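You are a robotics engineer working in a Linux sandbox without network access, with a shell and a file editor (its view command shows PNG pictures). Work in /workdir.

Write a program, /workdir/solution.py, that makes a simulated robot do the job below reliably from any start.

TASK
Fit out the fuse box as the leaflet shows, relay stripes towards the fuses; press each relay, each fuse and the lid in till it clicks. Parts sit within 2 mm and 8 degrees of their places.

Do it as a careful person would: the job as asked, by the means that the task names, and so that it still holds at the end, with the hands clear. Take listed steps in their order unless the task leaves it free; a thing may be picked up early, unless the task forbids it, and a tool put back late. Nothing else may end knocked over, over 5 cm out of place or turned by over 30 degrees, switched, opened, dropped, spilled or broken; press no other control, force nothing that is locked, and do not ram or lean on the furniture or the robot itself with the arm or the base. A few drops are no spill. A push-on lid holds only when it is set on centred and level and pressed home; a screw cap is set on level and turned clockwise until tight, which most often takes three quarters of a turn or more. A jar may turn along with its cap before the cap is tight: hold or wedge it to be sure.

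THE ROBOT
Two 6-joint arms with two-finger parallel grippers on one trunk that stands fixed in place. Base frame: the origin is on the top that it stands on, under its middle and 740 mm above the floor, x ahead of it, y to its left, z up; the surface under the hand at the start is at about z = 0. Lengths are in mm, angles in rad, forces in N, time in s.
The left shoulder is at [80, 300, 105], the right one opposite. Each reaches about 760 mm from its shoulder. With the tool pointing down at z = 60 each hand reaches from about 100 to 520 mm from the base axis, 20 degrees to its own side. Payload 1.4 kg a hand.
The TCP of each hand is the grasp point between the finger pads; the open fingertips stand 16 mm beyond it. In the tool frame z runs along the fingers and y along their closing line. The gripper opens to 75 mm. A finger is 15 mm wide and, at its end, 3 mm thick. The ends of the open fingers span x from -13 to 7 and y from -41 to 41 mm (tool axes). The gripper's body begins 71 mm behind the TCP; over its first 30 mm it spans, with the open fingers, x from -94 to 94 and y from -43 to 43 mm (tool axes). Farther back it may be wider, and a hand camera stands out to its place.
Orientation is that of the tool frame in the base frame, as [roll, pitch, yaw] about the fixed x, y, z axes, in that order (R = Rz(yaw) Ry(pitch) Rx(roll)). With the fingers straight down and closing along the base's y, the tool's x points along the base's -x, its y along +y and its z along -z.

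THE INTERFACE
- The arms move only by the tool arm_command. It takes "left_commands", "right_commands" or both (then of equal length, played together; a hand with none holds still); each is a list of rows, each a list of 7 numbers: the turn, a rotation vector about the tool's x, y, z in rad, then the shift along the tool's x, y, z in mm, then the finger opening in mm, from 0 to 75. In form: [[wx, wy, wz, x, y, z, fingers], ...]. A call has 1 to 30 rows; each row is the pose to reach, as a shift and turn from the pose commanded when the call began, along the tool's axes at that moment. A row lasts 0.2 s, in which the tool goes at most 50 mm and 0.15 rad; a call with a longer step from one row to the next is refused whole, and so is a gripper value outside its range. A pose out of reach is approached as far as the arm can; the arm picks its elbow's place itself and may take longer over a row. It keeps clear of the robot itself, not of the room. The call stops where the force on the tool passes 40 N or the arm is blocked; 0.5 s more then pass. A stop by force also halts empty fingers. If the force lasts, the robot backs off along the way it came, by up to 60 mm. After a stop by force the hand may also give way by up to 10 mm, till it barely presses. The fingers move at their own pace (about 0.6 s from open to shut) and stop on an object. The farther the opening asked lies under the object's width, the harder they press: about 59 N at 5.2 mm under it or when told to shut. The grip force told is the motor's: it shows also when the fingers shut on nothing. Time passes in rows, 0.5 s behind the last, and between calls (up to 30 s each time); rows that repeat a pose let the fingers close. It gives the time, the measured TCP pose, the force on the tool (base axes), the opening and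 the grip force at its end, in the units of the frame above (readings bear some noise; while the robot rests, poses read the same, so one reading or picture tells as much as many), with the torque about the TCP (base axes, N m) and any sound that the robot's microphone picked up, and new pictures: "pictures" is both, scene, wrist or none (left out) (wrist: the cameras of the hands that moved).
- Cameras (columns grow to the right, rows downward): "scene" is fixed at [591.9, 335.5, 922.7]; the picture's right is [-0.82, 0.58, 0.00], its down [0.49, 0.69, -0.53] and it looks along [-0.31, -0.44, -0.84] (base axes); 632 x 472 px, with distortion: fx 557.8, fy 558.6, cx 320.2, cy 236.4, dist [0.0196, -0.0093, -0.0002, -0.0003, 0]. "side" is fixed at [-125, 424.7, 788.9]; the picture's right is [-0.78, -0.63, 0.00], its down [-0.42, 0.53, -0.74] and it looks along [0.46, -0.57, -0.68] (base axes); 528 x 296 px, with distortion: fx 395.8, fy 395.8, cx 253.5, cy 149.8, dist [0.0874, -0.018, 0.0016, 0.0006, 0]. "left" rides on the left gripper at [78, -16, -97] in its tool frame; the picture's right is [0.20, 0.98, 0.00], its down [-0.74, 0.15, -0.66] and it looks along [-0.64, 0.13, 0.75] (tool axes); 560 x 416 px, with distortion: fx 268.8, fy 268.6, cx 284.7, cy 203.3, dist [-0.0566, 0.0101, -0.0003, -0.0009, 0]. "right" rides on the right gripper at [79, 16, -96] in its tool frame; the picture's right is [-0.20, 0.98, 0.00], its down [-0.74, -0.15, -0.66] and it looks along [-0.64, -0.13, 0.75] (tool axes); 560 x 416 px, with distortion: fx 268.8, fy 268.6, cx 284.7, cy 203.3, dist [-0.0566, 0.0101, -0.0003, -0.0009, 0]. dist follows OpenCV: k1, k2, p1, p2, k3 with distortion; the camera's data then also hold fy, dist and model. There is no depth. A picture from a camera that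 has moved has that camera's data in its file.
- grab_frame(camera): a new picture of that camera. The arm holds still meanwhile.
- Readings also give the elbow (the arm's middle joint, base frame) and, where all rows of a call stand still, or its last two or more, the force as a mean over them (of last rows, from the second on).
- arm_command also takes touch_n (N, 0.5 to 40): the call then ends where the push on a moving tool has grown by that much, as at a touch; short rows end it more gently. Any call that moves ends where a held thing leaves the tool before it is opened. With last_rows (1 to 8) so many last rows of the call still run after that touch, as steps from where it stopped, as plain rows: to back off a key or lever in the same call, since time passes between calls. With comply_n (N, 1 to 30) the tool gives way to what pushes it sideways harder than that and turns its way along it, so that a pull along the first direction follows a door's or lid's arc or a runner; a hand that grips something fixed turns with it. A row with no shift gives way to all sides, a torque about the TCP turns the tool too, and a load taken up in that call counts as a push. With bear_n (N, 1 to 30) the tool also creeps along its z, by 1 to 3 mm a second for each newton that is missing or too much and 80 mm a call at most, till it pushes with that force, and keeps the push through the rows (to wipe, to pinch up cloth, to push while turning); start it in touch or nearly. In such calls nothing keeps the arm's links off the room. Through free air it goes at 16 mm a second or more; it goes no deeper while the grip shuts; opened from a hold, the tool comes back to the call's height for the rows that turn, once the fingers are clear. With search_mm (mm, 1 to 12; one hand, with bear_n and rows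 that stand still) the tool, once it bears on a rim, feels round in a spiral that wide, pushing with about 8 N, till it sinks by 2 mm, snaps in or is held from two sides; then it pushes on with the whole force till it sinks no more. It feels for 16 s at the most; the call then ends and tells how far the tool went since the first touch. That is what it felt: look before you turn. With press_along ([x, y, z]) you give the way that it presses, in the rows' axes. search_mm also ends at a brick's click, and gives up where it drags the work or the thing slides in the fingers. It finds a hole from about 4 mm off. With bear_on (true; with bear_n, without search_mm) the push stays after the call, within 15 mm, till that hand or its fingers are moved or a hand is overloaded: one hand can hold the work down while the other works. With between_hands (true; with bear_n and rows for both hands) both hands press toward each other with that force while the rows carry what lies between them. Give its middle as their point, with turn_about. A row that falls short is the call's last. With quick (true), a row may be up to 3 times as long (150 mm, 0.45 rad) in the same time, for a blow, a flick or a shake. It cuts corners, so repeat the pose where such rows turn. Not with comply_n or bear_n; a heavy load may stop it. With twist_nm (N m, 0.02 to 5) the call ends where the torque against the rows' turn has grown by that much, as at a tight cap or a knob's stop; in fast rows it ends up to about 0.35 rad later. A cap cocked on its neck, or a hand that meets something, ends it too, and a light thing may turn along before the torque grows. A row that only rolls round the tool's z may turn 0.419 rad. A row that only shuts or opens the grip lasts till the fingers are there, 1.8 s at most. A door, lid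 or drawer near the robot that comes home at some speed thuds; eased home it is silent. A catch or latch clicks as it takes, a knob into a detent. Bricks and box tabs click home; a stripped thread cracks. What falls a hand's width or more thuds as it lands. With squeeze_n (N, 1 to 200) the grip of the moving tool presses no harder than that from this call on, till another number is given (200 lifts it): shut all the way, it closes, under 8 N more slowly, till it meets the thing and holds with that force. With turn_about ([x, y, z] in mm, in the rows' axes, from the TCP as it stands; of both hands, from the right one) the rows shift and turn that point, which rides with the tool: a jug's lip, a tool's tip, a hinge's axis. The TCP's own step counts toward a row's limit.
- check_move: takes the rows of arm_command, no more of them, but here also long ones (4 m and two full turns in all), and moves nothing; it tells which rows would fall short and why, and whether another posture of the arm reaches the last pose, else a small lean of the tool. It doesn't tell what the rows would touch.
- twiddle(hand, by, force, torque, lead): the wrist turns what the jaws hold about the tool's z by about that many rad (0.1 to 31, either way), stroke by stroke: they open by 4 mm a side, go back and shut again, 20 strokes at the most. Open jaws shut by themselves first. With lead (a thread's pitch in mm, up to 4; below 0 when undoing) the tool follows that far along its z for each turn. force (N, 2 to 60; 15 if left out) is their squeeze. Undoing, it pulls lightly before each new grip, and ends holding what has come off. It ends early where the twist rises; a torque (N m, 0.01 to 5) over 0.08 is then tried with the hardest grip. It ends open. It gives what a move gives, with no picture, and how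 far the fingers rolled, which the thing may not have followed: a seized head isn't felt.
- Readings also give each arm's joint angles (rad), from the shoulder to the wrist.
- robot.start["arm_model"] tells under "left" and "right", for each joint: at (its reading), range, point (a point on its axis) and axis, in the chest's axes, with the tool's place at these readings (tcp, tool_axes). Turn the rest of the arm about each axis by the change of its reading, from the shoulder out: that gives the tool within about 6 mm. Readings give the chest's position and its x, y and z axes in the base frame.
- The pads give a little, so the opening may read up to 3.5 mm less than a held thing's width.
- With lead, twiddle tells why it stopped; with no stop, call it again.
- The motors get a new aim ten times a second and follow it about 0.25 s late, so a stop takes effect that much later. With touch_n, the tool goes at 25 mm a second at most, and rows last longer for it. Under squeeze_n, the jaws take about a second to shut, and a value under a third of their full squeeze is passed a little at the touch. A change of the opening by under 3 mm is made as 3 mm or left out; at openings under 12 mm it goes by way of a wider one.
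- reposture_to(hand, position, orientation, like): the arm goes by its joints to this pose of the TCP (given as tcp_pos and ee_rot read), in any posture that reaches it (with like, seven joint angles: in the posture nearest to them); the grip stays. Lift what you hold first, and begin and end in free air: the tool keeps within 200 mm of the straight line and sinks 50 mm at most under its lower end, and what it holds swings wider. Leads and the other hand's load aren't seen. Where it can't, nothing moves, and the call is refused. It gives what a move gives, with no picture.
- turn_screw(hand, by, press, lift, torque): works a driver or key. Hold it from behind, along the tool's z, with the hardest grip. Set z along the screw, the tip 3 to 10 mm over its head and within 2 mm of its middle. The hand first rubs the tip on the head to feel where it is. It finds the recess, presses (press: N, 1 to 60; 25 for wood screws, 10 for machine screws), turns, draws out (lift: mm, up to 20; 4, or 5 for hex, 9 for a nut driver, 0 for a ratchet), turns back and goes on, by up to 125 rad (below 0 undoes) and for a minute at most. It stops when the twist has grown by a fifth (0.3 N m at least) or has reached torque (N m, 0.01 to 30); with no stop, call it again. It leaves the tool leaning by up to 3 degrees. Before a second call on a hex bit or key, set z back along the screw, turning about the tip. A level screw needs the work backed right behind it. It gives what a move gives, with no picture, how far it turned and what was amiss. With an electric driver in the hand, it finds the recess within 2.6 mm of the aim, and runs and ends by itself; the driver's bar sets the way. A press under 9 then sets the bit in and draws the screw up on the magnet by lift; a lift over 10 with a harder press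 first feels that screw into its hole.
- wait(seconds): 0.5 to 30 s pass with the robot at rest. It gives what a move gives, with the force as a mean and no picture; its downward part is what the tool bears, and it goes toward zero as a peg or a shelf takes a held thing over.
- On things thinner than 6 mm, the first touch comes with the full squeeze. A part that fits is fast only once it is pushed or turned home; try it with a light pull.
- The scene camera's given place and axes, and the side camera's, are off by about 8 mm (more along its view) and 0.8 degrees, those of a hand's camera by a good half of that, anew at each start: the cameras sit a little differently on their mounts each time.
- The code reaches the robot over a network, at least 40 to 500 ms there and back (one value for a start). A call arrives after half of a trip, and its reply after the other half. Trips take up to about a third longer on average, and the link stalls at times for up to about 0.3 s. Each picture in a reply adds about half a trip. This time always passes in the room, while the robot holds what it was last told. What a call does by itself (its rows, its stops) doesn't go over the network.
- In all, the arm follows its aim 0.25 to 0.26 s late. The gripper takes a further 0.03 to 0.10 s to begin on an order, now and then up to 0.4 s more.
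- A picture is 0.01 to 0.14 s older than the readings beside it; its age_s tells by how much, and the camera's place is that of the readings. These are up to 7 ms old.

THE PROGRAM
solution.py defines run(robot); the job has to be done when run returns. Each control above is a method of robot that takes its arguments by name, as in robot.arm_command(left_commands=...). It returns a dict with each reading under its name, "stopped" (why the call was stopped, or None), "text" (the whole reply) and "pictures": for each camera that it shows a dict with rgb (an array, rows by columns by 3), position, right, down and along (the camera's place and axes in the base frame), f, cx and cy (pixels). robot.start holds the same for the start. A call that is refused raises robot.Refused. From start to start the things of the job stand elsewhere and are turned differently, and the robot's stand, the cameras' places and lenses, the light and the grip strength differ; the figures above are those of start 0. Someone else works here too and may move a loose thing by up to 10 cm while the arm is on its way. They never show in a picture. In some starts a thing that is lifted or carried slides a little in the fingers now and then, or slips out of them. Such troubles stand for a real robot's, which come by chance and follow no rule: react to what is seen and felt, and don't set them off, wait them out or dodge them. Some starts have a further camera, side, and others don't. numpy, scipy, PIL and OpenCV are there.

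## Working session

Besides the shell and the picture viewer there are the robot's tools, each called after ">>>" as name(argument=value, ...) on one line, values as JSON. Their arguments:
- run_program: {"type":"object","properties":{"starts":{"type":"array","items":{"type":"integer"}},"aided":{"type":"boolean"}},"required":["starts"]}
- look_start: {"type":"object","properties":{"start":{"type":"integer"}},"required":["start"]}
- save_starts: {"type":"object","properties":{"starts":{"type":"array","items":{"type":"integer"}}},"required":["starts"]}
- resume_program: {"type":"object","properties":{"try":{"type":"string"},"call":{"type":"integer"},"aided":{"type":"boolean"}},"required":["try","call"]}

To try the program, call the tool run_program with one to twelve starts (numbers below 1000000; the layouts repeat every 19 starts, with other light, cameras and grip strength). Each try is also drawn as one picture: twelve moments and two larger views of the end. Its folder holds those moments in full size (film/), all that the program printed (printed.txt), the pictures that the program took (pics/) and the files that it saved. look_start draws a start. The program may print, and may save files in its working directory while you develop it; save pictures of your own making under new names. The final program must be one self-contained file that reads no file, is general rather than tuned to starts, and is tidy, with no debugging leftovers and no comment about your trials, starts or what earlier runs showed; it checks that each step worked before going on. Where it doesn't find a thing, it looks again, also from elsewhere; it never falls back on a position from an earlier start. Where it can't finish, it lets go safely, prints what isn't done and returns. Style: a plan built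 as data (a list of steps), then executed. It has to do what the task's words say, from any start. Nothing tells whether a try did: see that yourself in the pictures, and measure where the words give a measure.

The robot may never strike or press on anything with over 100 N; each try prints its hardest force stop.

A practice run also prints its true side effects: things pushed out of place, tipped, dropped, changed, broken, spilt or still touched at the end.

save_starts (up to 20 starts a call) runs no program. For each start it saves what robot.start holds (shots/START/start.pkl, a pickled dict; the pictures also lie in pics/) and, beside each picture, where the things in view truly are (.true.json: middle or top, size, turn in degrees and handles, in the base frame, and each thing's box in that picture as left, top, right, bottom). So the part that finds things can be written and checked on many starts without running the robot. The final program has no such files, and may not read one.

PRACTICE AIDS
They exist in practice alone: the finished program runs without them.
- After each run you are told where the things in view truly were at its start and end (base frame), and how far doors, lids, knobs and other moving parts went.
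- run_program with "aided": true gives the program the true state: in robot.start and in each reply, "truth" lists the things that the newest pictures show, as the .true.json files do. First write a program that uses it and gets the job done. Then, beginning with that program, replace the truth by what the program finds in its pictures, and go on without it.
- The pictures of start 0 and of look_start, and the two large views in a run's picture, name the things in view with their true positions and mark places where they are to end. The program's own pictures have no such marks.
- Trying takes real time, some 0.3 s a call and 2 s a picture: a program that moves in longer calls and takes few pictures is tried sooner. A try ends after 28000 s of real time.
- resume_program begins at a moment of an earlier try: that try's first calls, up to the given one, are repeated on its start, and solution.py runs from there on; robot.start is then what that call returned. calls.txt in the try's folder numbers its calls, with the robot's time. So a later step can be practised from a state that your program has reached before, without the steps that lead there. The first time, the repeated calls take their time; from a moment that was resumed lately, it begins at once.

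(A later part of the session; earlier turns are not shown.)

```bash
cd /workdir; cat src/a_geo.py src/b_facts.py src/d_arm.py
```

```text
"""Fits out the fuse and relay box as its leaflet shows.

Both arms first calibrate themselves on the print of the box. Each part is then
laid flat, taken from above by the left hand, passed to the right hand, which
holds it from its head, and pressed into its socket. The lid goes on last.
Lengths are in mm, angles in rad unless a name says otherwise.
"""
import collections
import copy
import functools
import itertools
import math
import re

import cv2
import numpy as np
from scipy.optimize import least_squares
from scipy.sparse.csgraph import dijkstra
from scipy.spatial import ConvexHull
from scipy.spatial.transform import Rotation

rad = np.radians


# ------------------------------------------------------------------ frames

def turn(axis, angle):
    """Rotation(s) about the x (0), y (1) or z (2) axis, as 4x4 frames."""
    angle = np.asarray(angle, float)
    T = np.tile(np.eye(4), angle.shape + (1, 1))
    i, j = (axis + 1) % 3, (axis + 2) % 3
    T[..., i, i] = T[..., j, j] = np.cos(angle)
    T[..., j, i] = np.sin(angle)
    T[..., i, j] = -T[..., j, i]
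    return T


def shift(x=0.0, y=0.0, z=0.0):
    x, y, z = np.broadcast_arrays(x, y, z)
    T = np.tile(np.eye(4), x.shape + (1, 1))
    T[..., 0, 3], T[..., 1, 3], T[..., 2, 3] = x, y, z
    return T


def planar(x, y, yaw, z=0.0):
    return shift(x, y, z) @ turn(2, yaw)


def frame(six):
    """Frame from a rotation vector and a shift."""
    T = shift(*six[3:6])
    T[:3, :3] = cv2.Rodrigues(np.array(six[:3], float))[0]
    return T


def six(T):
    return np.r_[Rotation.from_matrix(T[:3, :3]).as_rotvec(), T[:3, 3]]


def inv(T):
    return np.linalg.inv(T)


def place(T, points):
    """Points (n, 3) as seen from outside the frame(s) T."""
    return np.asarray(points, float) @ np.swapaxes(T[..., :3, :3], -1, -2) + T[..., None, :3, 3]


def spot(T, point):
    return T[..., :3, :3] @ np.asarray(point, float) + T[..., :3, 3]


def yaw_of(T):
    return math.atan2(T[1, 0], T[0, 0])


def gap(A, B):
    """Distance and angle between two frames."""
    d = six(inv(A) @ B)
    return np.linalg.norm(d[3:]), np.linalg.norm(d[:3])


def blend(A, B, count):
    """Frames on the straight way from A (left out) to B."""
    w = six(inv(A) @ B)[:3]
    out = []
    for t in np.arange(1, count + 1) / count:
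        T = A @ frame(np.r_[w * t, 0, 0, 0])
        T[:3, 3] = A[:3, 3] + t * (B[:3, 3] - A[:3, 3])
        out.append(T)
    return np.array(out)


def grid(*axes):
    """All combinations of the given values, one array for each axis."""
    return [a.ravel() for a in np.meshgrid(*axes, indexing="ij")]


DOWN = turn(1, math.pi)  # tool pointing down, closing along y


# -------------------------------------------------------------- kinematics

UPPER, FORE, FORE_BEND, WRIST, HAND, CRANK = 264.0, 252.24, 0.2402, 74.0, 166.3, 44.0
JOINT_LOW = np.array([-2.583, -1.535, 0.5, -1.535, 0.035, -2.059])
JOINT_HIGH = np.array([3.019, 2.059, 3.0, 1.535, 3.106, 2.059])


def chain(side, q):
    """Shoulder, elbow, both wrist joints and the tool; side is -1 (left) or 1."""
    q = np.moveaxis(np.asarray(q, float), -1, 0)
    shoulder = planar(60, -300 * side, side * q[0], 105) @ shift(20)
    elbow = shoulder @ turn(1, q[1]) @ shift(z=UPPER)
    pitch = elbow @ turn(1, q[2] - FORE_BEND) @ shift(z=FORE)
    swing = pitch @ turn(1, q[3] + FORE_BEND - math.pi) @ shift(z=-WRIST)
    tool = swing @ turn(0, side * (math.pi / 2 - q[4])) @ turn(2, -side * q[5]) @ DOWN @ shift(CRANK, 0, HAND)
    return shoulder, elbow, pitch, swing, tool


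def forward(side, q):
    return chain(side, q)[-1]


def inverse(side, T):
    """Joint angles for the tool frame(s) T, NaN out of reach."""
    w = spot(T, [-CRANK, 0, -HAND]) - [60, -300 * side, 105]
    azimuth = np.arctan2(w[..., 1], w[..., 0])
    M = turn(2, -azimuth) @ T @ DOWN
    swing = -np.arcsin(np.clip(M[..., 1, 2], -1, 1))
    pitch = np.arctan2(M[..., 0, 2], M[..., 2, 2]) + math.pi
    roll = np.arctan2(M[..., 1, 0], M[..., 1, 1])
    r = np.hypot(w[..., 0], w[..., 1]) - 20 - WRIST * np.sin(pitch)
    z = w[..., 2] - WRIST * np.cos(pitch)
    c = (r * r + z * z - UPPER ** 2 - FORE ** 2) / (2 * UPPER * FORE)
    bend = np.arccos(np.where(abs(c) <= 1, c, np.nan))
    shoulder = np.arctan2(r, z) - np.arctan2(FORE * np.sin(bend), UPPER + FORE * c)
    elbow = bend + FORE_BEND
    return np.stack([side * azimuth, shoulder, elbow, pitch - shoulder - elbow,
                     math.pi / 2 - side * swing, -side * roll], -1)


def slack(q):
    """How far joint angles are from their nearest limit."""
    return np.nan_to_num(np.minimum(q - JOINT_LOW, JOINT_HIGH - q).min(-1), nan=-9.0)


# ------------------------------------------------------ the job and its things

FUSES = ("red", "yellow", "green", "blue", "yellow", "orange", "green", "red")  # from the red tab
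RELAYS = ("grey", "white", "grey", "teal")
KINDS = {**dict.fromkeys(FUSES, "fuse"), **dict.fromkeys(RELAYS, "relay"), "black": "lid"}  # by colour

# The box's frame lies in the middle of its top, x away from the red tab, y towards the relays.
BOX_HEIGHT = 50.0
SOCKETS = {"fuse": [shift((i - 3.5) * 31, -27) for i in range(8)],
           "relay": [shift((i - 1.5) * 62, 30) for i in range(4)],
           "lid": [planar(0, 0, math.pi / 2, 38)]}
OUTLINE = {"fuse": (5.95, 16.25), "relay": (15.7, 15.8)}  # half sizes of the printed frames

# A thing's frame lies under its body, z towards its head, a relay's stripe at -y; when it is
# seated, that is its socket's frame. The lid's body is its handle, which is black.
BODY = {"fuse": (8.6, 29.0, 22.0), "relay": (28.0, 28.0, 26.0), "lid": (14.0, 80.0, 14.0)}
PINS = {"fuse": 12.0, "relay": 11.0, "lid": 48.0}  # how far the thing reaches below its body
STROKE = {"fuse": 12.0, "relay": 11.0, "lid": 10.0}  # from the first touch to the seat
LID_TOP = 57.0  # while it waits on its board

HOLDER = (122.5, 95.0, 20.0)  # half sizes and height of the board that holds parts
SLOTS = {"fuse": [(x, y, 13, 1.8) for x in (-92, -29.3) for y in (-67.5, -22.5, 22.5, 67.5)],
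         "relay": [(x, y, 11, 10.3) for x in (32, 92) for y in (-31.7, 31.7)]}


class Trouble(Exception):
    """A step did not go as it should."""


# -------------------------------------------------------------------- an arm

SAG = rad([0.055, 0.04, 0.39, 0.3])  # of joints 2 to 5, for each unit of their load
PLAY = rad(0.11)  # of the first joint, to either side
# An arm's errors: joint offsets, the tool's turn and shift on the wrist, sag, the base's tilt and shift.
ERROR_SPREAD = np.r_[rad([0.5, 0.35, 0.6, 2.5, 2.5, 2.5, 0.3, 0.3, 0.3]), [0.4, 0.4, 0.6],
                     rad([0.015, 0.05, 0.06, 0.15, 0.2, 0.2]), [1.0] * 3]
REST = np.array([0, 0.45, 1.33, 1.4, math.pi / 2, 0])  # the posture in which the TCP reads true
OPEN = 75.0


def bend(q, lag, errors):
    """How far the joints truly are from their readings: offsets, sag under load and play."""
    pitch = q[..., 1:4].sum(-1)
    wrist = np.sin(pitch) * (0.9 + 0.7 * np.sin(q[..., 4]))
    elbow = 5 * np.sin(q[..., 1] + q[..., 2] - FORE_BEND) + wrist
    loads = np.stack([8 * np.sin(q[..., 1]) + elbow, elbow, wrist, -np.cos(q[..., 4]) * np.cos(pitch)], -1)
    out = np.zeros_like(q) + errors[:6]
    out[..., 0] += lag
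    out[..., 1:5] += loads * (SAG + errors[12:16])
    return out


def fittings(side, errors):
    """The true frames of an arm's base and of its tool, each from where it should be."""
    base, tool = frame([*errors[16:18] + rad([-0.17 * side, -0.85]), 0, 0, 0, 0]), frame(errors[6:12]) @ shift(0.7, 0, -1.1)
    drift = (base @ forward(side, REST + bend(REST, 0, errors)) @ frame(errors[6:12]) - forward(side, REST))[:3, 3]
    return shift(*errors[18:] - drift) @ base, tool


class Arm:
    """An arm's state and error model. Frames are true ones, joint angles are as read."""

    def __init__(self, name):
        self.name, self.side = name, {"left": -1, "right": 1}[name]
        self.set_errors(np.zeros(len(ERROR_SPREAD)))
        self.mount = MOUNTS[name]
        self.q, self.lag = None, 0.0
        self.aim = None  # the pose last commanded, where it is known
        self.jaws = OPEN  # the opening asked for
        self.load = None  # what it carries
        self.casts = []  # the colour cast of its camera's pictures
        self.barred = []  # joint angles that the robot won't take

    def set_errors(self, errors):
        self.errors = errors
        self.base, self.flange = fittings(self.side, errors)

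    def read(self, reply):
        self.reading = shift(*reply[self.name + "_tcp_pos"])
        self.reading[:3, :3] = Rotation.from_euler("xyz", reply[self.name + "_ee_rot"]).as_matrix()
        q = inverse(self.side, self.reading)
        self.passed([q if np.isfinite(q).all() else np.delete(reply[self.name + "_joint angles"], 2)])
        self.opening = reply[self.name + "_opening"]
        self.force = np.array(reply[self.name + "_wrist_force"])

    def passed(self, path):
        for q in path:
            if self.q is not None:
                self.lag = np.clip(self.lag - (q[0] - self.q[0]), -PLAY, PLAY)
            self.q = q

    def links(self, q):
        *links, tool = chain(self.side, q + bend(q, self.lag, self.errors))
        return [self.base @ T for T in (*links, tool @ self.flange)]

    @property
    def tool(self):
        return self.links(self.q)[-1]

    def joints(self, T):
        """The readings at which the tool is truly at the frame(s) T."""
        true = inverse(self.side, inv(self.base) @ T @ inv(self.flange))
        lag = np.clip(self.lag - (true[..., 0] - self.errors[0] - self.lag - self.q[0]), -PLAY, PLAY)
        return true - bend(true - bend(true, lag, self.errors), lag, self.errors)

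    def slack(self, T):
        q = self.joints(T)
        return np.minimum(slack(q), slack(q + self.errors[:6]) + 0.03)

    def rows(self, path):
        """Rows for arm_command that lead through the given joint angles."""
        rows = [np.zeros(6)]
        for step in inv(self.reading if self.aim is None else self.aim) @ forward(self.side, path):
            row = six(step)
            if np.linalg.norm(row[:3] - rows[-1][:3]) > math.pi:  # past half a turn
                row[:3] *= 1 - 2 * math.pi / np.linalg.norm(row[:3])
            rows.append(row)
        return [[*row.tolist(), float(self.jaws)] for row in rows[1:]]


def calibrate(arms, boxes, views):
    """Fits the arms' errors and the places the box has had to all views of its print."""
    count = 2 * len(ERROR_SPREAD)
    groups = [(k, arm, [view for view in views if view["arm"] == arm.name]) for k, arm in enumerate(arms)]
    groups = [(k, arm, {key: np.array([view[key] for view in own]) for key in own[0]}) for k, arm, own in groups if own]

    def unpack(x):
        moves = x[count:].reshape(-1, 3) * [30, 30, 0.2]
        return x[:count].reshape(2, -1) * ERROR_SPREAD, np.array(boxes) @ planar(*moves.T)

    def misses(x):
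        errors, places = unpack(x)
        out = [x * 0.7]
        for k, arm, own in groups:
            base, flange = fittings(arm.side, errors[k])
            tools = base @ forward(arm.side, own["q"] + bend(own["q"], own["lag"], errors[k])) @ flange
            miss = inv(tools @ arm.mount @ own["seen"]) @ places[own["place"]]
            miss = np.c_[Rotation.from_matrix(miss[:, :3, :3]).as_rotvec(), miss[:, :3, 3]]
            out.append((own["weight"] @ miss[..., None]).ravel())
        return np.concatenate(out)

    start = np.r_[np.ravel([arm.errors / ERROR_SPREAD for arm in arms]), np.zeros(3 * len(boxes))]
    errors, places = unpack(least_squares(misses, start, loss="soft_l1", f_scale=2, max_nfev=12).x)
    for arm, own in zip(arms, errors):
        arm.set_errors(own)
    return list(places)


def view_weight(tool, box, sharpness):
    """Whitens a view's miss, in the box's frame: the picture's own blur plus the arm's scatter."""
    T = inv(box) @ tool
    carry = np.kron(np.eye(2), T[:3, :3])
    carry[3:, :3] = np.cross(T[:3, 3], T[:3, :3].T).T
    scatter = carry @ np.diag(np.r_[rad([0.15] * 3), [0.4] * 3] ** 2) @ carry.T
    return np.linalg.cholesky(inv(inv(sharpness + 1e-3 * np.eye(6)) + scatter)).T
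```

```bash
cd /workdir; cat src/j_job.py
```

```text
# ---------------------------------------------------------------- the work

PRESS = 25.0  # N, to click a thing home
HOVER = shift(z=48)  # from where the hand works to where it comes and goes
TRIES = 6  # for each step


def between_pads(thing, T):
    """The frame T of a thing on the tool, as the closing pads square and centre it."""
    axis = abs(T[1, :3]).argmax()
    lean = np.cross(T[:3, axis] * np.sign(T[1, axis]), [0, 1, 0])
    middle = spot(T, SHAPES[thing.kind].middle)
    T = shift(*middle) @ frame([*lean, 0, 0, 0]) @ shift(*-middle) @ T
    return shift(y=-spot(T, [0, 0, (BODY[thing.kind][2] - PINS[thing.kind]) / 2 * (axis == 2)])[1]) @ T


class Job(Bench):
    """The steps of the plan and the moves that they are made of."""

    def holds(self, arm):
        """Whether the fingers are shut on something."""
        return arm.jaws == 0 and arm.opening > 4

    def shut(self, arm, thing, T, width):
        """Shuts the fingers on a thing whose frame in the room is T."""
        self.grip(arm, 0)
        if not -3.5 < arm.opening - width < 2:
            missed = arm.opening
            self.grip(arm, min(width + 12, OPEN))
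            raise Trouble(f"the fingers shut to {missed:.0f} mm on the {thing.colour} {thing.kind}")
        arm.load = Thing(thing.colour, between_pads(thing, inv(arm.tool) @ T))

    def check_load(self, arm, picture=None):
        """Makes sure that the hand still holds its thing, and sees where it sits between the fingers."""
        if not self.holds(arm):
            raise Trouble(f"the {arm.load.colour} {arm.load.kind} has left the fingers")
        picture = picture or self.picture(arm)
        for play in (3, 9):
            T, share = locate_held(picture, arm.load, arm.tool, play)
            if share > 0.55:
                break
        if share > 0.35:
            arm.load.T = T
            if arm.load.kind == "relay":
                arm.load.read_stripe(picture, arm.tool @ T)
        return share

    def follow(self, arm, thing):
        """Looks again at a thing that the hand hovers over."""
        picture = self.picture(arm)
        x, y, yaw = grid(*[np.arange(-7.5, 7.6, 1.25)] * 2, rad(np.arange(-6, 7, 3)))
        frames = planar(thing.middle[0] + x, thing.middle[1] + y, yaw) @ shift(*-thing.middle[:2]) @ thing.T
        scores = outline_scores(picture, thing.kind, thing.colour, frames) - 0.004 * np.hypot(x, y)
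        T, share = fit_resting(picture, thing.kind, thing.colour, frames[scores.argmax()])
        if share < 0.4:
            raise Trouble(f"the {thing.colour} {thing.kind} is no longer where it was")
        thing.T = T

    def pick(self, thing, grip):
        """Takes a resting thing and lifts it."""
        arm = grip.arm
        self.park(self.other(arm))
        self.grip(arm, grip.opening)
        self.travel(arm, HOVER @ thing.T @ grip.frame)
        self.follow(arm, thing)
        tips = lowest(thing.T @ grip.frame, hand_balls(grip.opening))
        top = thing.middle[2] + (abs(thing.T[2, :3]) * SHAPES[thing.kind].half).sum()
        over = shift(z=max(top + 6, 26) - tips)
        self.line(arm, over @ thing.T @ grip.frame)
        if grip.score < 4:
            self.follow(arm, thing)
            self.line(arm, over @ thing.T @ grip.frame)
        goal = thing.T @ grip.frame
        trim = self.settle(arm, over @ goal, 0.8) * [1, 1, 0]
        stop = self.line(arm, shift(*trim) @ shift(z=-2) @ goal, 7)
        if stop or arm.tool[2, 3] > goal[2, 3] + 4.5:
            raise Trouble(f"the fingers met something above the {thing.colour} {thing.kind}")
        self.shut(arm, thing, thing.T, grip.width)
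        self.parts = [part for part in self.parts if part is not thing]
        self.lid = None if thing is self.lid else self.lid
        self.rise(arm, 55)
        self.check_load(arm)

    def lay_down(self, arm):
        """Lays the part that the hand holds on a free place of the table."""
        self.park(self.other(arm))
        bed = choose_bed(self, arm)
        self.travel(arm, HOVER @ bed, then=bed)
        self.line(arm, bed, 9)
        part, T = arm.load, arm.tool @ arm.load.T
        self.grip(arm, min(arm.opening + 16, OPEN))
        arm.load = None
        middle = spot(T, SHAPES[part.kind].middle)
        self.rise(arm, 50)
        self.parts.append(Thing(part.colour, planar(*middle[:2], math.atan2(-T[1, 2], -T[0, 2])) @ rests(part.kind)["flat"]))

    def fetch(self, colour):
        """Gets a part into the left hand, held so that the right hand can take it by its head."""
        for moves in range(5):
            part = self.pick_out(colour)
            grips = choose_grips(self, part, self.arms)
            least = min(2, grips[0].score - 2) if grips else 0
            grip = self.first_possible(part, [grip for grip in grips if grip.ready and grip.score > least] + grips)
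            if grip is not None and grip.ready:
                return self.pick(part, grip)
            if grip is None:
                part, grip = self.in_the_way(part)
            self.pick(part, grip)
            self.lay_down(grip.arm)
        raise Trouble(f"the {colour} {KINDS[colour]} doesn't come to lie handily")

    def first_possible(self, part, grips):
        """The first of the grips on a part to which the robot finds a way, or None."""
        failures = 0
        for grip in grips:
            arm, goal = grip.arm, part.T @ grip.frame
            if barred_room(arm, arm.joints(np.array([goal, HOVER @ goal]))).min() > 0 and failures < 15:
                try:
                    self.park(self.other(arm))
                    self.grip(arm, grip.opening)
                    self.way_to(arm, HOVER @ goal, then=goal)
                    return grip
                except Trouble:
                    failures += 1
        return None

    def in_the_way(self, part):
        """A neighbour that keeps the fingers from a part, and a grip on it."""
        for other in sorted(self.parts, key=lambda each: np.linalg.norm(each.middle - part.middle))[1:3]:
            if np.linalg.norm(other.middle - part.middle) < 70:
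                other = self.inspect(other)
                grip = self.first_possible(other, choose_grips(self, other, self.arms)) if other else None
                if grip is not None:
                    return other, grip
        raise Trouble(f"the fingers can't get at the {part.colour} {part.kind}")

    def offer(self, socket):
        """Brings the hands together; gives the right one's grip and the part's frame as that hand sees it."""
        left, right = self.arms
        part = left.load
        for _ in range(4):
            closing = int(abs(part.T[1, 0]) > 0.7)
            grip = head_grip(right, part.kind, self.box @ socket, closing)
            self.grip(right, BODY[part.kind][closing] + 15)
            holds = [part.T] + [part.T @ turn(2, math.pi)] * (part.kind == "fuse")
            meetings = [(*choose_meeting(self, (inv(T), grip)), T) for T in holds]
            meeting, ease, part.T = max(meetings, key=lambda each: min(each[1], 0.3) - each[0][2, 3] / 1500)
            if ease < 0.12:
                raise Trouble("no place for the hands to meet")
            self.travel(left, meeting @ inv(part.T))
            self.check_load(left)
            if gap(left.tool @ part.T, meeting)[1] > rad(45):
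                continue
            self.travel(right, left.tool @ part.T @ grip @ shift(z=-55))
            self.line(right, left.tool @ part.T @ grip @ shift(z=-32))
            picture = self.picture(right)
            T, share = locate_offered(picture, part, left.tool @ part.T)
            if share < 0.4:
                T = left.tool @ part.T
            turned = part.kind == "relay" and part.read_stripe(picture, T)[0, 0] < 0.5
            if part.striped and not turned:
                return grip, T
            self.line(right, right.tool @ shift(z=-25))
            self.park(right)
            if not part.striped:
                break
        raise Trouble("the relay's stripe can't be made out")

    def hand_over(self, socket):
        """Passes the part from the left hand to the right one."""
        left, right = self.arms
        part, width = left.load, left.opening
        grip, T = self.offer(socket)
        stop = self.line(right, T @ grip, 8)
        self.settle(right, T @ grip, 1.5, 1)
        if stop or gap(right.tool, T @ grip)[0] > 4 or not self.holds(left):
            raise Trouble("the right hand didn't get round the part")
        self.shut(right, part, T, BODY[part.kind][abs(grip[:3, 1]).argmax()])
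        left.load, right.load.striped = None, True
        self.grip(left, width + 14)
        self.line(left, left.tool @ shift(z=-50))
        self.park(left)
        self.check_load(right)

    def sight(self, arm, socket):
        """The socket's frame as the hand's own camera sees it now, or None if the box isn't there."""
        picture = self.picture(arm)
        self.check_load(arm, picture)
        usable = self.usable(picture, self.box)
        box, count, _ = track_print(picture, self.box, usable, (5, 3, 1.5), np.r_[rad([0.4] * 3), [2] * 3])
        return box @ socket if count > max(30, 0.45 * usable.sum()) else None

    def hover(self, arm, socket):
        """Brings the thing over its socket; gives the socket's frame as seen from there."""
        for _ in range(3):
            high = self.box @ socket @ shift(z=STROKE[arm.load.kind] + 44)
            self.travel(arm, high @ inv(arm.load.T))
            seen = self.sight(arm, socket)
            if seen is not None:
                return seen
            self.find_box(arm)
        raise Trouble("the socket can't be made out")

    def insert(self, socket):
        """Feels the right hand's thing into its socket and presses it till it clicks."""
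        arm, thing = self.right, self.right.load
        seat = self.hover(arm, socket)

        def aim(x, y, z):
            return seat @ shift(x, y, STROKE[thing.kind] + z) @ inv(thing.T)

        def place_now():
            return (inv(seat) @ arm.tool @ thing.T)[:3, 3] - [0, 0, STROKE[thing.kind]]

        for attempt in range(4):
            self.line(arm, aim(0, 0, 7))
            seat = self.sight(arm, socket)
            if seat is None:
                raise Trouble("the box is no longer where it was")
            self.line(arm, aim(0, 0, 4))
            trim = seat[:3, :3].T @ self.settle(arm, aim(0, 0, 4), 0.6, 2)
            self.line(arm, aim(*trim[:2], -6), 4)
            top = place_now()[2]
            for path in SWEEPS:
                if place_now()[2] < min(top, 0) - 1.3:
                    break
                frames = np.array([aim(x + trim[0], y + trim[1], min(top, 0) - 3.5) for x, y in path])
                self.send(arm, arm.joints(frames))
                self.line(arm, aim(*trim[:2], -6), 4)
            if not self.holds(arm):
                raise Trouble(f"the {thing.colour} {thing.kind} has left the fingers")
            if self.press(arm):
                return
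            self.rise(arm, 20)
        raise Trouble(f"the {thing.colour} {thing.kind} doesn't go in")

    def press(self, arm):
        """Presses straight down; tells whether that gave a click."""
        down = (-arm.reading[2, :3]).tolist()
        for _ in range(2):
            before = arm.tool[2, 3]
            self.send(arm, np.array([self.aimed(arm)] * 8), bear_n=PRESS, press_along=down)
            if "snap" in str(self.reply.get("heard")):
                return True
            if arm.tool[2, 3] > before - 2:
                break
        return False

    def let_go(self, arm, socket):
        """Leaves the hand's thing in its socket."""
        self.line(arm, shift(z=5) @ arm.tool)
        self.grip(arm, arm.opening + 10)
        self.seated.append(Thing(arm.load.colour, socket))
        arm.load = None
        self.rise(arm, 45)

    def fit(self, colour, number):
        """Puts a relay or a fuse into the socket with this number."""
        socket = SOCKETS[KINDS[colour]][number - 1]
        if any(part.T is socket for part in self.seated):
            return
        self.fetch(colour)
        self.hand_over(socket)
        self.insert(socket)
        self.let_go(self.right, socket)

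    def close(self):
        """Presses the lid onto the box."""
        arm = self.right
        self.park(self.left)
        self.grip(arm, OPEN)
        self.find_box(arm)
        if self.lid is None:
            self.look_again()
        if self.lid is None:
            raise Trouble("the lid is not to be seen")
        self.face(arm, self.lid.middle, (190, 220), 20)
        T, share = locate(self.picture(arm), "lid", "black", self.lid.T[:3, 3], ["sunk"], 12)
        if share < 0.4:
            self.lid = None
            raise Trouble("the lid is no longer where it was")
        self.lid.T = T
        grip, socket = lid_grip(self, self.lid)
        self.pick(self.lid, grip)
        self.insert(socket)
        self.let_go(arm, socket)

    def withdraw(self):
        """Takes the hands out of the way."""
        for arm in self.arms:
            self.park(arm)

    def recover(self):
        """After trouble: gets the hands free and empty."""
        for arm in self.arms:
            if not self.holds(arm):
                arm.load = None
        for arm in (self.right, self.left):
            if self.room_at(arm)(arm.q) < 15:
                near = self.room_at(arm, alone=True)(arm.q) > 15
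                if near:
                    self.line(arm, arm.tool @ shift(z=-45))
                else:
                    self.rise(arm, 45)
        for arm in self.arms:
            if arm.load is not None and arm.load.kind != "lid":
                self.lay_down(arm)


def sweep(xs, reach):
    """Offsets that go to and fro along y at each of these x."""
    return [(x, y * (-1) ** k) for k, x in enumerate(xs) for y in np.linspace(-reach, reach, 6)]


SWEEPS = [sweep([0, 0.8, -0.8], 2.2), sweep([-1.6, 0, 1.6], 3), sweep([2.4, 0.8, -0.8, -2.4], 3.5)]

PLAN = ([("find the things", Job.survey, ())]
        + [(f"relay {k}, {colour}", Job.fit, (colour, k)) for k, colour in enumerate(RELAYS, 1)]
        + [(f"fuse {k}, {colour}", Job.fit, (colour, k)) for k, colour in enumerate(FUSES, 1)]
        + [("lid", Job.close, ()), ("hands clear", Job.withdraw, ())])


def attempt(job, name, step, arguments):
    """Does a step, trying again after trouble; tells whether it got done."""
    for tries in range(TRIES):
        try:
            if tries:
                job.recover()
            step(job, *arguments)
            return True
        except Trouble as trouble:
            print(f"{name}: {trouble}")
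    return False


def run(robot):
    job = Job(robot)
    for done, (name, step, arguments) in enumerate(PLAN):
        if not attempt(job, name, step, arguments):
            attempt(job, "letting go", Job.withdraw, ())
            print("Not done:", "; ".join(name for name, _, _ in PLAN[done:-1]))
            return
    print("All relays, all fuses and the lid have clicked home.")
```

```bash
cd /workdir; cat src/e_room.py src/f_rig.py
```

```text
# ------------------------------------------------------------ keeping clear

def finger_balls():
    """One finger as balls (x, y, z, radius), y counted from its pad."""
    balls = []
    for z in (14.6, 12, 9, 6, 2, -2, -7, -12, -18, -25, -33, -42, -52):
        radius = np.interp(-z, [-16, 10.8, 32, 52], [1.4, 3.8, 8.3, 12])
        back = np.interp(-z, [-16, 0, 18, 52], [-6, -20.2, -37, -92])
        xs = np.linspace(back + radius, 5 - radius, 2 + int((5 - back) / (1.3 * radius + 2.5)))
        balls += [(x, radius, z, radius) for x in xs]
    return np.array(balls)


FINGER_BALLS = finger_balls()
HAND_BALLS = np.array(
    [(x, y, -80, 19) for x in (-88, -64, -38, -12) for y in (-32, -11, 11, 32)]
    + [(-44, 0, z, 34) for z in (-115, -140, -165)]
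    + [(x, 0, z, 24) for x, z in ((0, -125), (25, -135), (52, -135))]
    + [(84, y, z, 24) for y in (-12, 12) for z in (-106, -126)], float)
LINK_BALLS = [np.array(balls, float) for balls in (
    [(0, 0, z, 48) for z in (-60, -10)] + [(0, 0, z, 42) for z in np.linspace(40, UPPER, 6)],
    [(-x, 0, z, 40) for x, z in zip((35, 45, 35, 25, 10), np.linspace(45, FORE - 10, 5))],
    [(0, 0, -z, 38) for z in (0, 37, WRIST)])]


def hand_balls(opening):
    finger = FINGER_BALLS + [0, opening / 2, 0, 0]
    return np.vstack([finger, finger * [1, -1, 1, 1], HAND_BALLS])


def block(T, low, high):
    """A cuboid between two corners, given in the frame T, as its middle's frame and its half sizes."""
    low, high = np.array(low, float), np.array(high, float)
    return T @ shift(*(low + high) / 2), (high - low) / 2


def block_balls(blocks, radius):
    """Balls that fill the given blocks."""
    balls = []
    for T, half in blocks:
        r = min(radius, half.min())
        axes = (np.linspace(r - h, h - r, 1 + math.ceil((h - r) / max(r, 2))) for h in half)
        points = place(T, np.stack(grid(*axes), -1))
        balls.append(np.c_[points, np.full(len(points), r)])
    return np.vstack(balls)


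def distance(points, radii, blocks):
    """For each set of balls (..., n, 3), the least distance to any block."""
    least = np.full(points.shape[:-2], 999.0)
    points = points.astype(np.float32)
    for T, half in blocks:
        out = abs((points - T[:3, 3].astype(np.float32)) @ T[:3, :3].astype(np.float32)) - half.astype(np.float32)
        x, y, z = np.moveaxis(out, -1, 0)
        inner = np.minimum(np.maximum(np.maximum(x, y), z), 0)
        outer = np.sqrt(np.maximum(x, 0) ** 2 + np.maximum(y, 0) ** 2 + np.maximum(z, 0) ** 2)
        least = np.minimum(least, (inner + outer - radii).min(-1))
    return least


def apart(points, radii, others, other_radii):
    """For each set of balls (..., n, 3), the least distance to the other balls (m, 3)."""
    squares = (points ** 2).sum(-1)[..., None] - 2 * points @ others.T + (others ** 2).sum(-1)
    return ((np.sqrt(np.maximum(squares, 0)) - other_radii).min(-1) - radii).min(-1)


def hidden(eye, points, middles, radii):
    """Which points the balls hide from the eye."""
    ways = points - eye
    lengths = np.linalg.norm(ways, axis=-1, keepdims=True)
    along = (ways / lengths) @ (middles - eye).T
    aside = ((middles - eye) ** 2).sum(-1) - along ** 2
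    return ((aside < radii ** 2) & (along > 30) & (along < lengths)).any(-1)


def arm_balls(arm, q, fingers=True):
    """Middles and radii of the balls of an arm and its load at the joint angles q; the first two are its base."""
    shoulder, elbow, pitch, _, tool = arm.links(np.asarray(q))
    hand = hand_balls(max(arm.jaws, arm.opening))
    if not fingers:
        hand = hand[hand[:, 2] < -30]
    elif arm.load is not None:
        hand = np.vstack([hand, arm.load.balls()])
    sets = list(zip((shoulder, elbow, pitch, tool), LINK_BALLS + [hand]))
    points = np.concatenate([place(T, balls[:, :3]) for T, balls in sets], -2)
    points[..., :2, :] = [(60, -300 * arm.side, 30), (60, -300 * arm.side, 85)]
    return points, np.concatenate([balls[:, 3] for _, balls in sets])


ROOM = np.eye(4)
ROBOT = [block(ROOM, [-250, -25, 0], [25, 25, 900]), block(ROOM, [-48, -48, 0], [48, 48, 70]),  # the mast
         block(ROOM, [24, -401, 0], [96, -199, 15]), block(ROOM, [24, 199, 0], [96, 401, 15])]  # the arms' plates
PEDESTALS = np.array([(60, y, z) for y in (-300, 300) for z in (30, 90)], float)
JOINT_WEIGHTS = np.array([1, 1, 1, 0.6, 0.5, 0.3])  # how much each joint moves the hand


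def body_room(points, radii):
    """How far the hand, among an arm's balls, stays from the robot's fixed parts and from its upper arm."""
    hand, radii = points[..., 16:, :], radii[16:]
    upper = np.linalg.norm(hand[..., None, :] - points[..., None, 3:7, :], axis=-1).min(-1) - 38 - radii
    return np.min([distance(hand, radii, ROBOT), apart(hand, radii, PEDESTALS, 52), upper.min(-1)], 0)


def barred_room(arm, q):
    """Roughly how many mm joint angles stay from those that the robot won't take."""
    ways = (np.asarray(q)[..., None, :] - np.reshape(arm.barred, (-1, 6))) * JOINT_WEIGHTS
    return 150 * np.linalg.norm(ways, axis=-1).min(-1, initial=9) - 15


def arm_corners(arm, own):
    """Sets of corners of the solids that make up an arm; from its `own` camera the wrist is out of sight."""
    shoulder, elbow, pitch, _, tool = arm.links(arm.q)
    ribs = [np.stack(grid([back, 5], [0, thick], [z]), -1)
            for back, thick, z in ((-6, 2.8, TIP), (-30.5, 7.7, -10.8), (-75, 31, -62), (-75, 31, -70))]
    sets = [(tool, (np.vstack(piece) + [0, arm.opening / 2, 0]) * [1, side, 1])
            for piece in (ribs[:2], ribs[1:]) for side in (-1, 1)]
    boxes = [(tool, [-100, 5], [-48, 48], [-100, -64]), (shoulder, [-75, 40], [-55, 55], [-105, 50]),
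             (shoulder, [-45, 45], [-50, 50], [0, UPPER + 45]), (elbow, [-90, 40], [-45, 45], [0, FORE - 40])]
    if not own:
        boxes += [(pitch, [-45, 45], [-45, 45], [-WRIST - 45, 45]), (tool, [-85, 112], [-40, 40], [-190, -80])]
    return [place(T, points) for T, points in sets + [(T, np.stack(grid(*spans), -1)) for T, *spans in boxes]]


def route(start, goal, room_at, margin, seed):
    """Joint angles from start to goal between which the straight ways keep `margin` mm clear."""
    random = np.random.default_rng(seed)
    weights, ends = JOINT_WEIGHTS, np.array([start, goal])
    tight = room_at(ends) - 2

    def clear(a, b):
        way = np.linspace(a, b, 3 + int(abs((b - a) * weights).max() / 0.035))
        near = np.linalg.norm((way[:, None] - ends) * weights, axis=-1)
        return (room_at(way) >= np.minimum(margin, (tight + 60 * near).min(1))).all()

    if clear(start, goal):
        return [start, goal]
    for spread in (0.25, 0.45, 0.8):
        nodes = start + (goal - start) * np.clip(random.uniform(-0.4, 1.4, (160, 1)), 0, 1)
        nodes += random.normal(size=nodes.shape) * spread * random.uniform(0.3, 1, (len(nodes), 1))
        nodes = np.clip(nodes, JOINT_LOW + [0.2, 0.2, 0.15, 0.15, 0.3, 0.1], JOINT_HIGH - [0.2, 0.2, 0.2, 0.15, 0.3, 0.1])
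        nodes = np.vstack([ends, nodes[room_at(nodes) > margin + 5][:70]])
        costs = np.linalg.norm((nodes[:, None] - nodes) * weights, axis=-1) + 0.15
        costs[0, 1] = costs[1, 0] = 0
        passed = set()
        for _ in range(150):
            lengths, before = dijkstra(costs, indices=1, return_predecessors=True)
            if np.isinf(lengths[0]):
                break
            way = [0]
            while way[-1] != 1:
                way.append(before[way[-1]])
            for a, b in zip(way, way[1:]):
                if (a, b) not in passed and not clear(nodes[a], nodes[b]):
                    costs[a, b] = costs[b, a] = 0
                    break
                passed.add((a, b))
            else:
                return list(nodes[way])
    raise Trouble("no free way")


# ------------------------------------------------------------------ moving

def paced(way, side, stride):
    """Rows along a way of joint angles: eased at both ends, `stride` mm at the most."""
    frames = forward(side, way)
    moves = np.linalg.norm(np.diff(frames[:, :3, 3], axis=0), axis=1) / stride
    turns = Rotation.from_matrix(np.swapaxes(frames[:-1, :3, :3], 1, 2) @ frames[1:, :3, :3]).magnitude() / 0.135
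    covered = np.r_[0, np.cumsum(np.maximum(moves, turns) + 1e-9)]
    count = math.ceil(covered[-1] + (1 if covered[-1] > 1.5 else 0))
    speeds = np.ones(count)
    speeds[[0, -1]] = 0.5
    marks = np.cumsum(speeds) / speeds.sum() * covered[-1]
    return np.stack([np.interp(marks, covered, joint) for joint in way.T], -1)


class Rig:
    """Both arms, their way to the robot and the blocks that they keep clear of."""

    def __init__(self, robot):
        self.robot = robot
        self.left, self.right = self.arms = [Arm("left"), Arm("right")]
        self.routes = 0
        self.note(robot.start)

    def note(self, reply):
        self.reply = reply
        for arm in self.arms:
            arm.read(reply)

    def other(self, arm):
        return self.right if arm is self.left else self.left

    def blocks(self, without=()):
        raise NotImplementedError

    def room_at(self, arm, without=(), alone=False, fingers=True, shy=15):
        """A function that tells, for joint angles, how many mm the arm and its load stay clear.

        The robot keeps a distance from its own body, which is allowed for with `shy` mm.
        """
        blocks = self.blocks(without)
        others, other_radii = arm_balls(self.other(arm), self.other(arm).q)
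        coarse = (other_radii > 5) | (np.arange(len(others)) % 5 == 0)
        others, other_radii = others[coarse], np.maximum(other_radii[coarse], 7)

        def room(q):
            points, radii = arm_balls(arm, q, fingers)
            least = np.minimum(body_room(points, radii) - shy, barred_room(arm, q))
            points, radii = points[..., 3:, :], radii[3:]
            least = np.min([least, distance(points, radii, blocks), (points[..., 2] - radii).min(-1)], 0)
            return least if alone else np.minimum(least, apart(points, radii, others, other_radii) - 5)

        return room

    def send(self, arm, path, **options):
        """Plays rows of joint angles; gives the reason why they were stopped, if they were."""
        for k in range(0, len(path), 30):
            piece = path[k:k + 30]
            try:
                reply = self.robot.arm_command(**{arm.name + "_commands": arm.rows(piece)}, **options)
            except self.robot.Refused as refusal:
                arm.aim = None
                raise Trouble(f"a move was refused: {refusal}") from refusal
            stop = reply["stopped"] or next((why for key, why in reply.items() if "out of reach" in key), None)
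            known = not stop and "bear_n" not in options
            if known:
                arm.passed(piece)
            arm.aim = forward(arm.side, piece[-1]) if known else None
            self.note(reply)
            if stop:
                return stop
        return None

    def permitted(self, arm, path):
        """Whether the robot would take these joint angles; it is asked where they come near its body."""
        if body_room(*arm_balls(arm, path)).min() > 60:
            return True
        path = path[np.linspace(0, len(path) - 1, min(len(path), 30)).round().astype(int)]
        try:
            short = re.search(r"\(row (\d+):", self.robot.check_move(**{arm.name + "_commands": arm.rows(path)})["text"])
        except self.robot.Refused:
            return True
        if short:
            arm.barred.append(path[int(short[1]) - 1])
        return not short

    def anchor(self, arm):
        """Commands the pose that the arm is in, so that the command is known again; in free air only."""
        aim = forward(arm.side, np.clip(arm.q, JOINT_LOW + 0.02, JOINT_HIGH - 0.02))
        try:
            self.note(self.robot.reposture_to(
                hand=arm.name, position=aim[:3, 3].tolist(), like=np.insert(arm.q, 2, 0).tolist(),
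                orientation=Rotation.from_matrix(aim[:3, :3]).as_euler("xyz").tolist()))
            arm.aim = aim
        except self.robot.Refused:
            arm.aim = None

    def aimed(self, arm):
        """The joint angles from which the next move starts."""
        return arm.q if arm.aim is None else inverse(arm.side, arm.aim)

    def way_to(self, arm, goal, margin=14, then=None):
        """Rows of a free way to a frame, from which the arm can go straight on to the frame `then`."""
        if arm.slack(goal) < 0:
            raise Trouble("out of reach")
        if arm.aim is None:
            self.anchor(arm)
        last = arm.joints(blend(goal, goal if then is None else then, 4))
        for _ in range(5):
            if barred_room(arm, last).min() < 0:
                break
            self.routes += 1
            corners = route(self.aimed(arm), arm.joints(goal), self.room_at(arm), margin, self.routes)
            legs = [paced(np.linspace(a, b, 60), arm.side, 42) for a, b in zip(corners, corners[1:])]
            path = np.vstack([row for leg in legs for row in (leg, leg[-1:])])
            if self.permitted(arm, np.vstack([path, last])):
                return path
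        raise Trouble("too near the robot's body")

    def travel(self, arm, goal, margin=14, then=None):
        stop = self.send(arm, self.way_to(arm, goal, margin, then))
        if stop:
            raise Trouble(f"stopped on the way: {stop}")

    def line(self, arm, goal, stride=20, **options):
        """Goes straight to a frame; gives the reason why it was stopped, if it was."""
        start = self.aimed(arm)
        way = np.vstack([start, arm.joints(blend(arm.links(start)[-1], goal, 24))])
        if not np.isfinite(way).all():
            raise Trouble("out of reach")
        return self.send(arm, paced(way, arm.side, stride), **options)

    def settle(self, arm, goal, within=1.0, tries=3):
        """Makes up for the joints' friction till the tool is at the frame; gives the shift that it took."""
        trim = np.zeros(3)
        for _ in range(tries):
            miss = goal[:3, 3] - arm.tool[:3, 3]
            if np.linalg.norm(miss) < within:
                break
            trim += 0.6 * miss
            self.line(arm, shift(*trim) @ goal)
        return trim

    def grip(self, arm, opening, **options):
        if opening != arm.jaws:
            arm.jaws = opening
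            self.send(arm, np.array([self.aimed(arm)]), **options)

    def rise(self, arm, height):
        """Goes straight up, also where the command lies deeper than the tool."""
        top = arm.tool[2, 3] + height
        for _ in range(4):
            lack = top - arm.tool[2, 3]
            if lack < 6:
                break
            start = arm.links(self.aimed(arm))[-1]
            steps = [step for step in np.arange(lack + 3, 5, -8) if arm.slack(shift(z=step) @ start) > 0]
            if not steps:
                break
            stop = self.line(arm, shift(z=steps[0]) @ start, 14)
            if stop and arm.load is not None:
                raise Trouble(f"stopped while lifting: {stop}")
        if arm.aim is None:
            self.anchor(arm)

    def picture(self, arm):
        picture = Picture(self.robot.grab_frame(camera=arm.name)["pictures"][arm.name], arm.tool @ arm.mount)
        corners = arm_corners(arm, True) + arm_corners(self.other(arm), False)
        picture.solids = [solid(place(inv(picture.pose), points)) for points in corners]
        picture.arm, picture.q = arm, arm.q
        arm.casts.append(picture.wood[:2] - WOOD)
        picture.cast = np.median(arm.casts, 0)
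        return picture

    def viewpoints(self, arm, target, distances, margin=25):
        """Free tool frames from which the camera has the target in clear view, and how steeply each looks."""
        yaw, tilt, roll, far = grid(rad(np.arange(0, 360, 15)), rad(np.arange(-45, 46, 15)), rad(np.arange(-30, 31, 15)), distances)
        frames = turn(2, yaw) @ turn(0, roll) @ DOWN @ turn(1, tilt)
        sights = frames[:, :3, :3] @ arm.mount[:3, :3] @ [0, -0.26, 0.966]
        eyes = target - sights * far[:, None]
        frames[:, :3, 3] = eyes - frames[:, :3, :3] @ arm.mount[:3, 3]
        good = (sights[:, 2] < -0.55) & (arm.slack(frames) > 0.1)
        frames, sights, eyes = frames[good], sights[good], eyes[good]
        q = arm.joints(frames)
        good = self.room_at(arm)(q) > margin
        others = arm_balls(self.other(arm), self.other(arm).q)
        middles, radii = arm_balls(arm, q)
        for k in np.flatnonzero(good):
            good[k] = not (hidden(eyes[k], target[None], middles[k, :16], radii[:16] + 25)[0]
                           or hidden(eyes[k], target[None], others[0], others[1] + 25)[0])
        ways = target + (eyes[:, None] - target) * np.linspace(0.25, 0.9, 8)[:, None]
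        good &= distance(ways, 0, self.blocks(("unknown",))) > 12
        return frames[good], -sights[good, 2]

    def face(self, arm, target, distances, margin=25, unlike=()):
        """Takes the camera to a steep view of the target that isn't far to go, nor like the given postures."""
        frames, steep = self.viewpoints(arm, np.array(target, float), distances, margin)
        if not len(frames):
            raise Trouble("no place to look from")
        q = arm.joints(frames)
        scores = 3 * steep - 0.3 * np.linalg.norm((q - arm.q) * [1, 1, 1, 0.6, 0.6, 0.3], axis=1)
        if len(unlike):
            scores += 3 * np.linalg.norm((q[:, None] - unlike) * [1.5, 1.5, 1.5, 1, 1.3, 0.5], axis=-1).min(1)
        self.travel(arm, frames[scores.argmax()], margin - 5)
```

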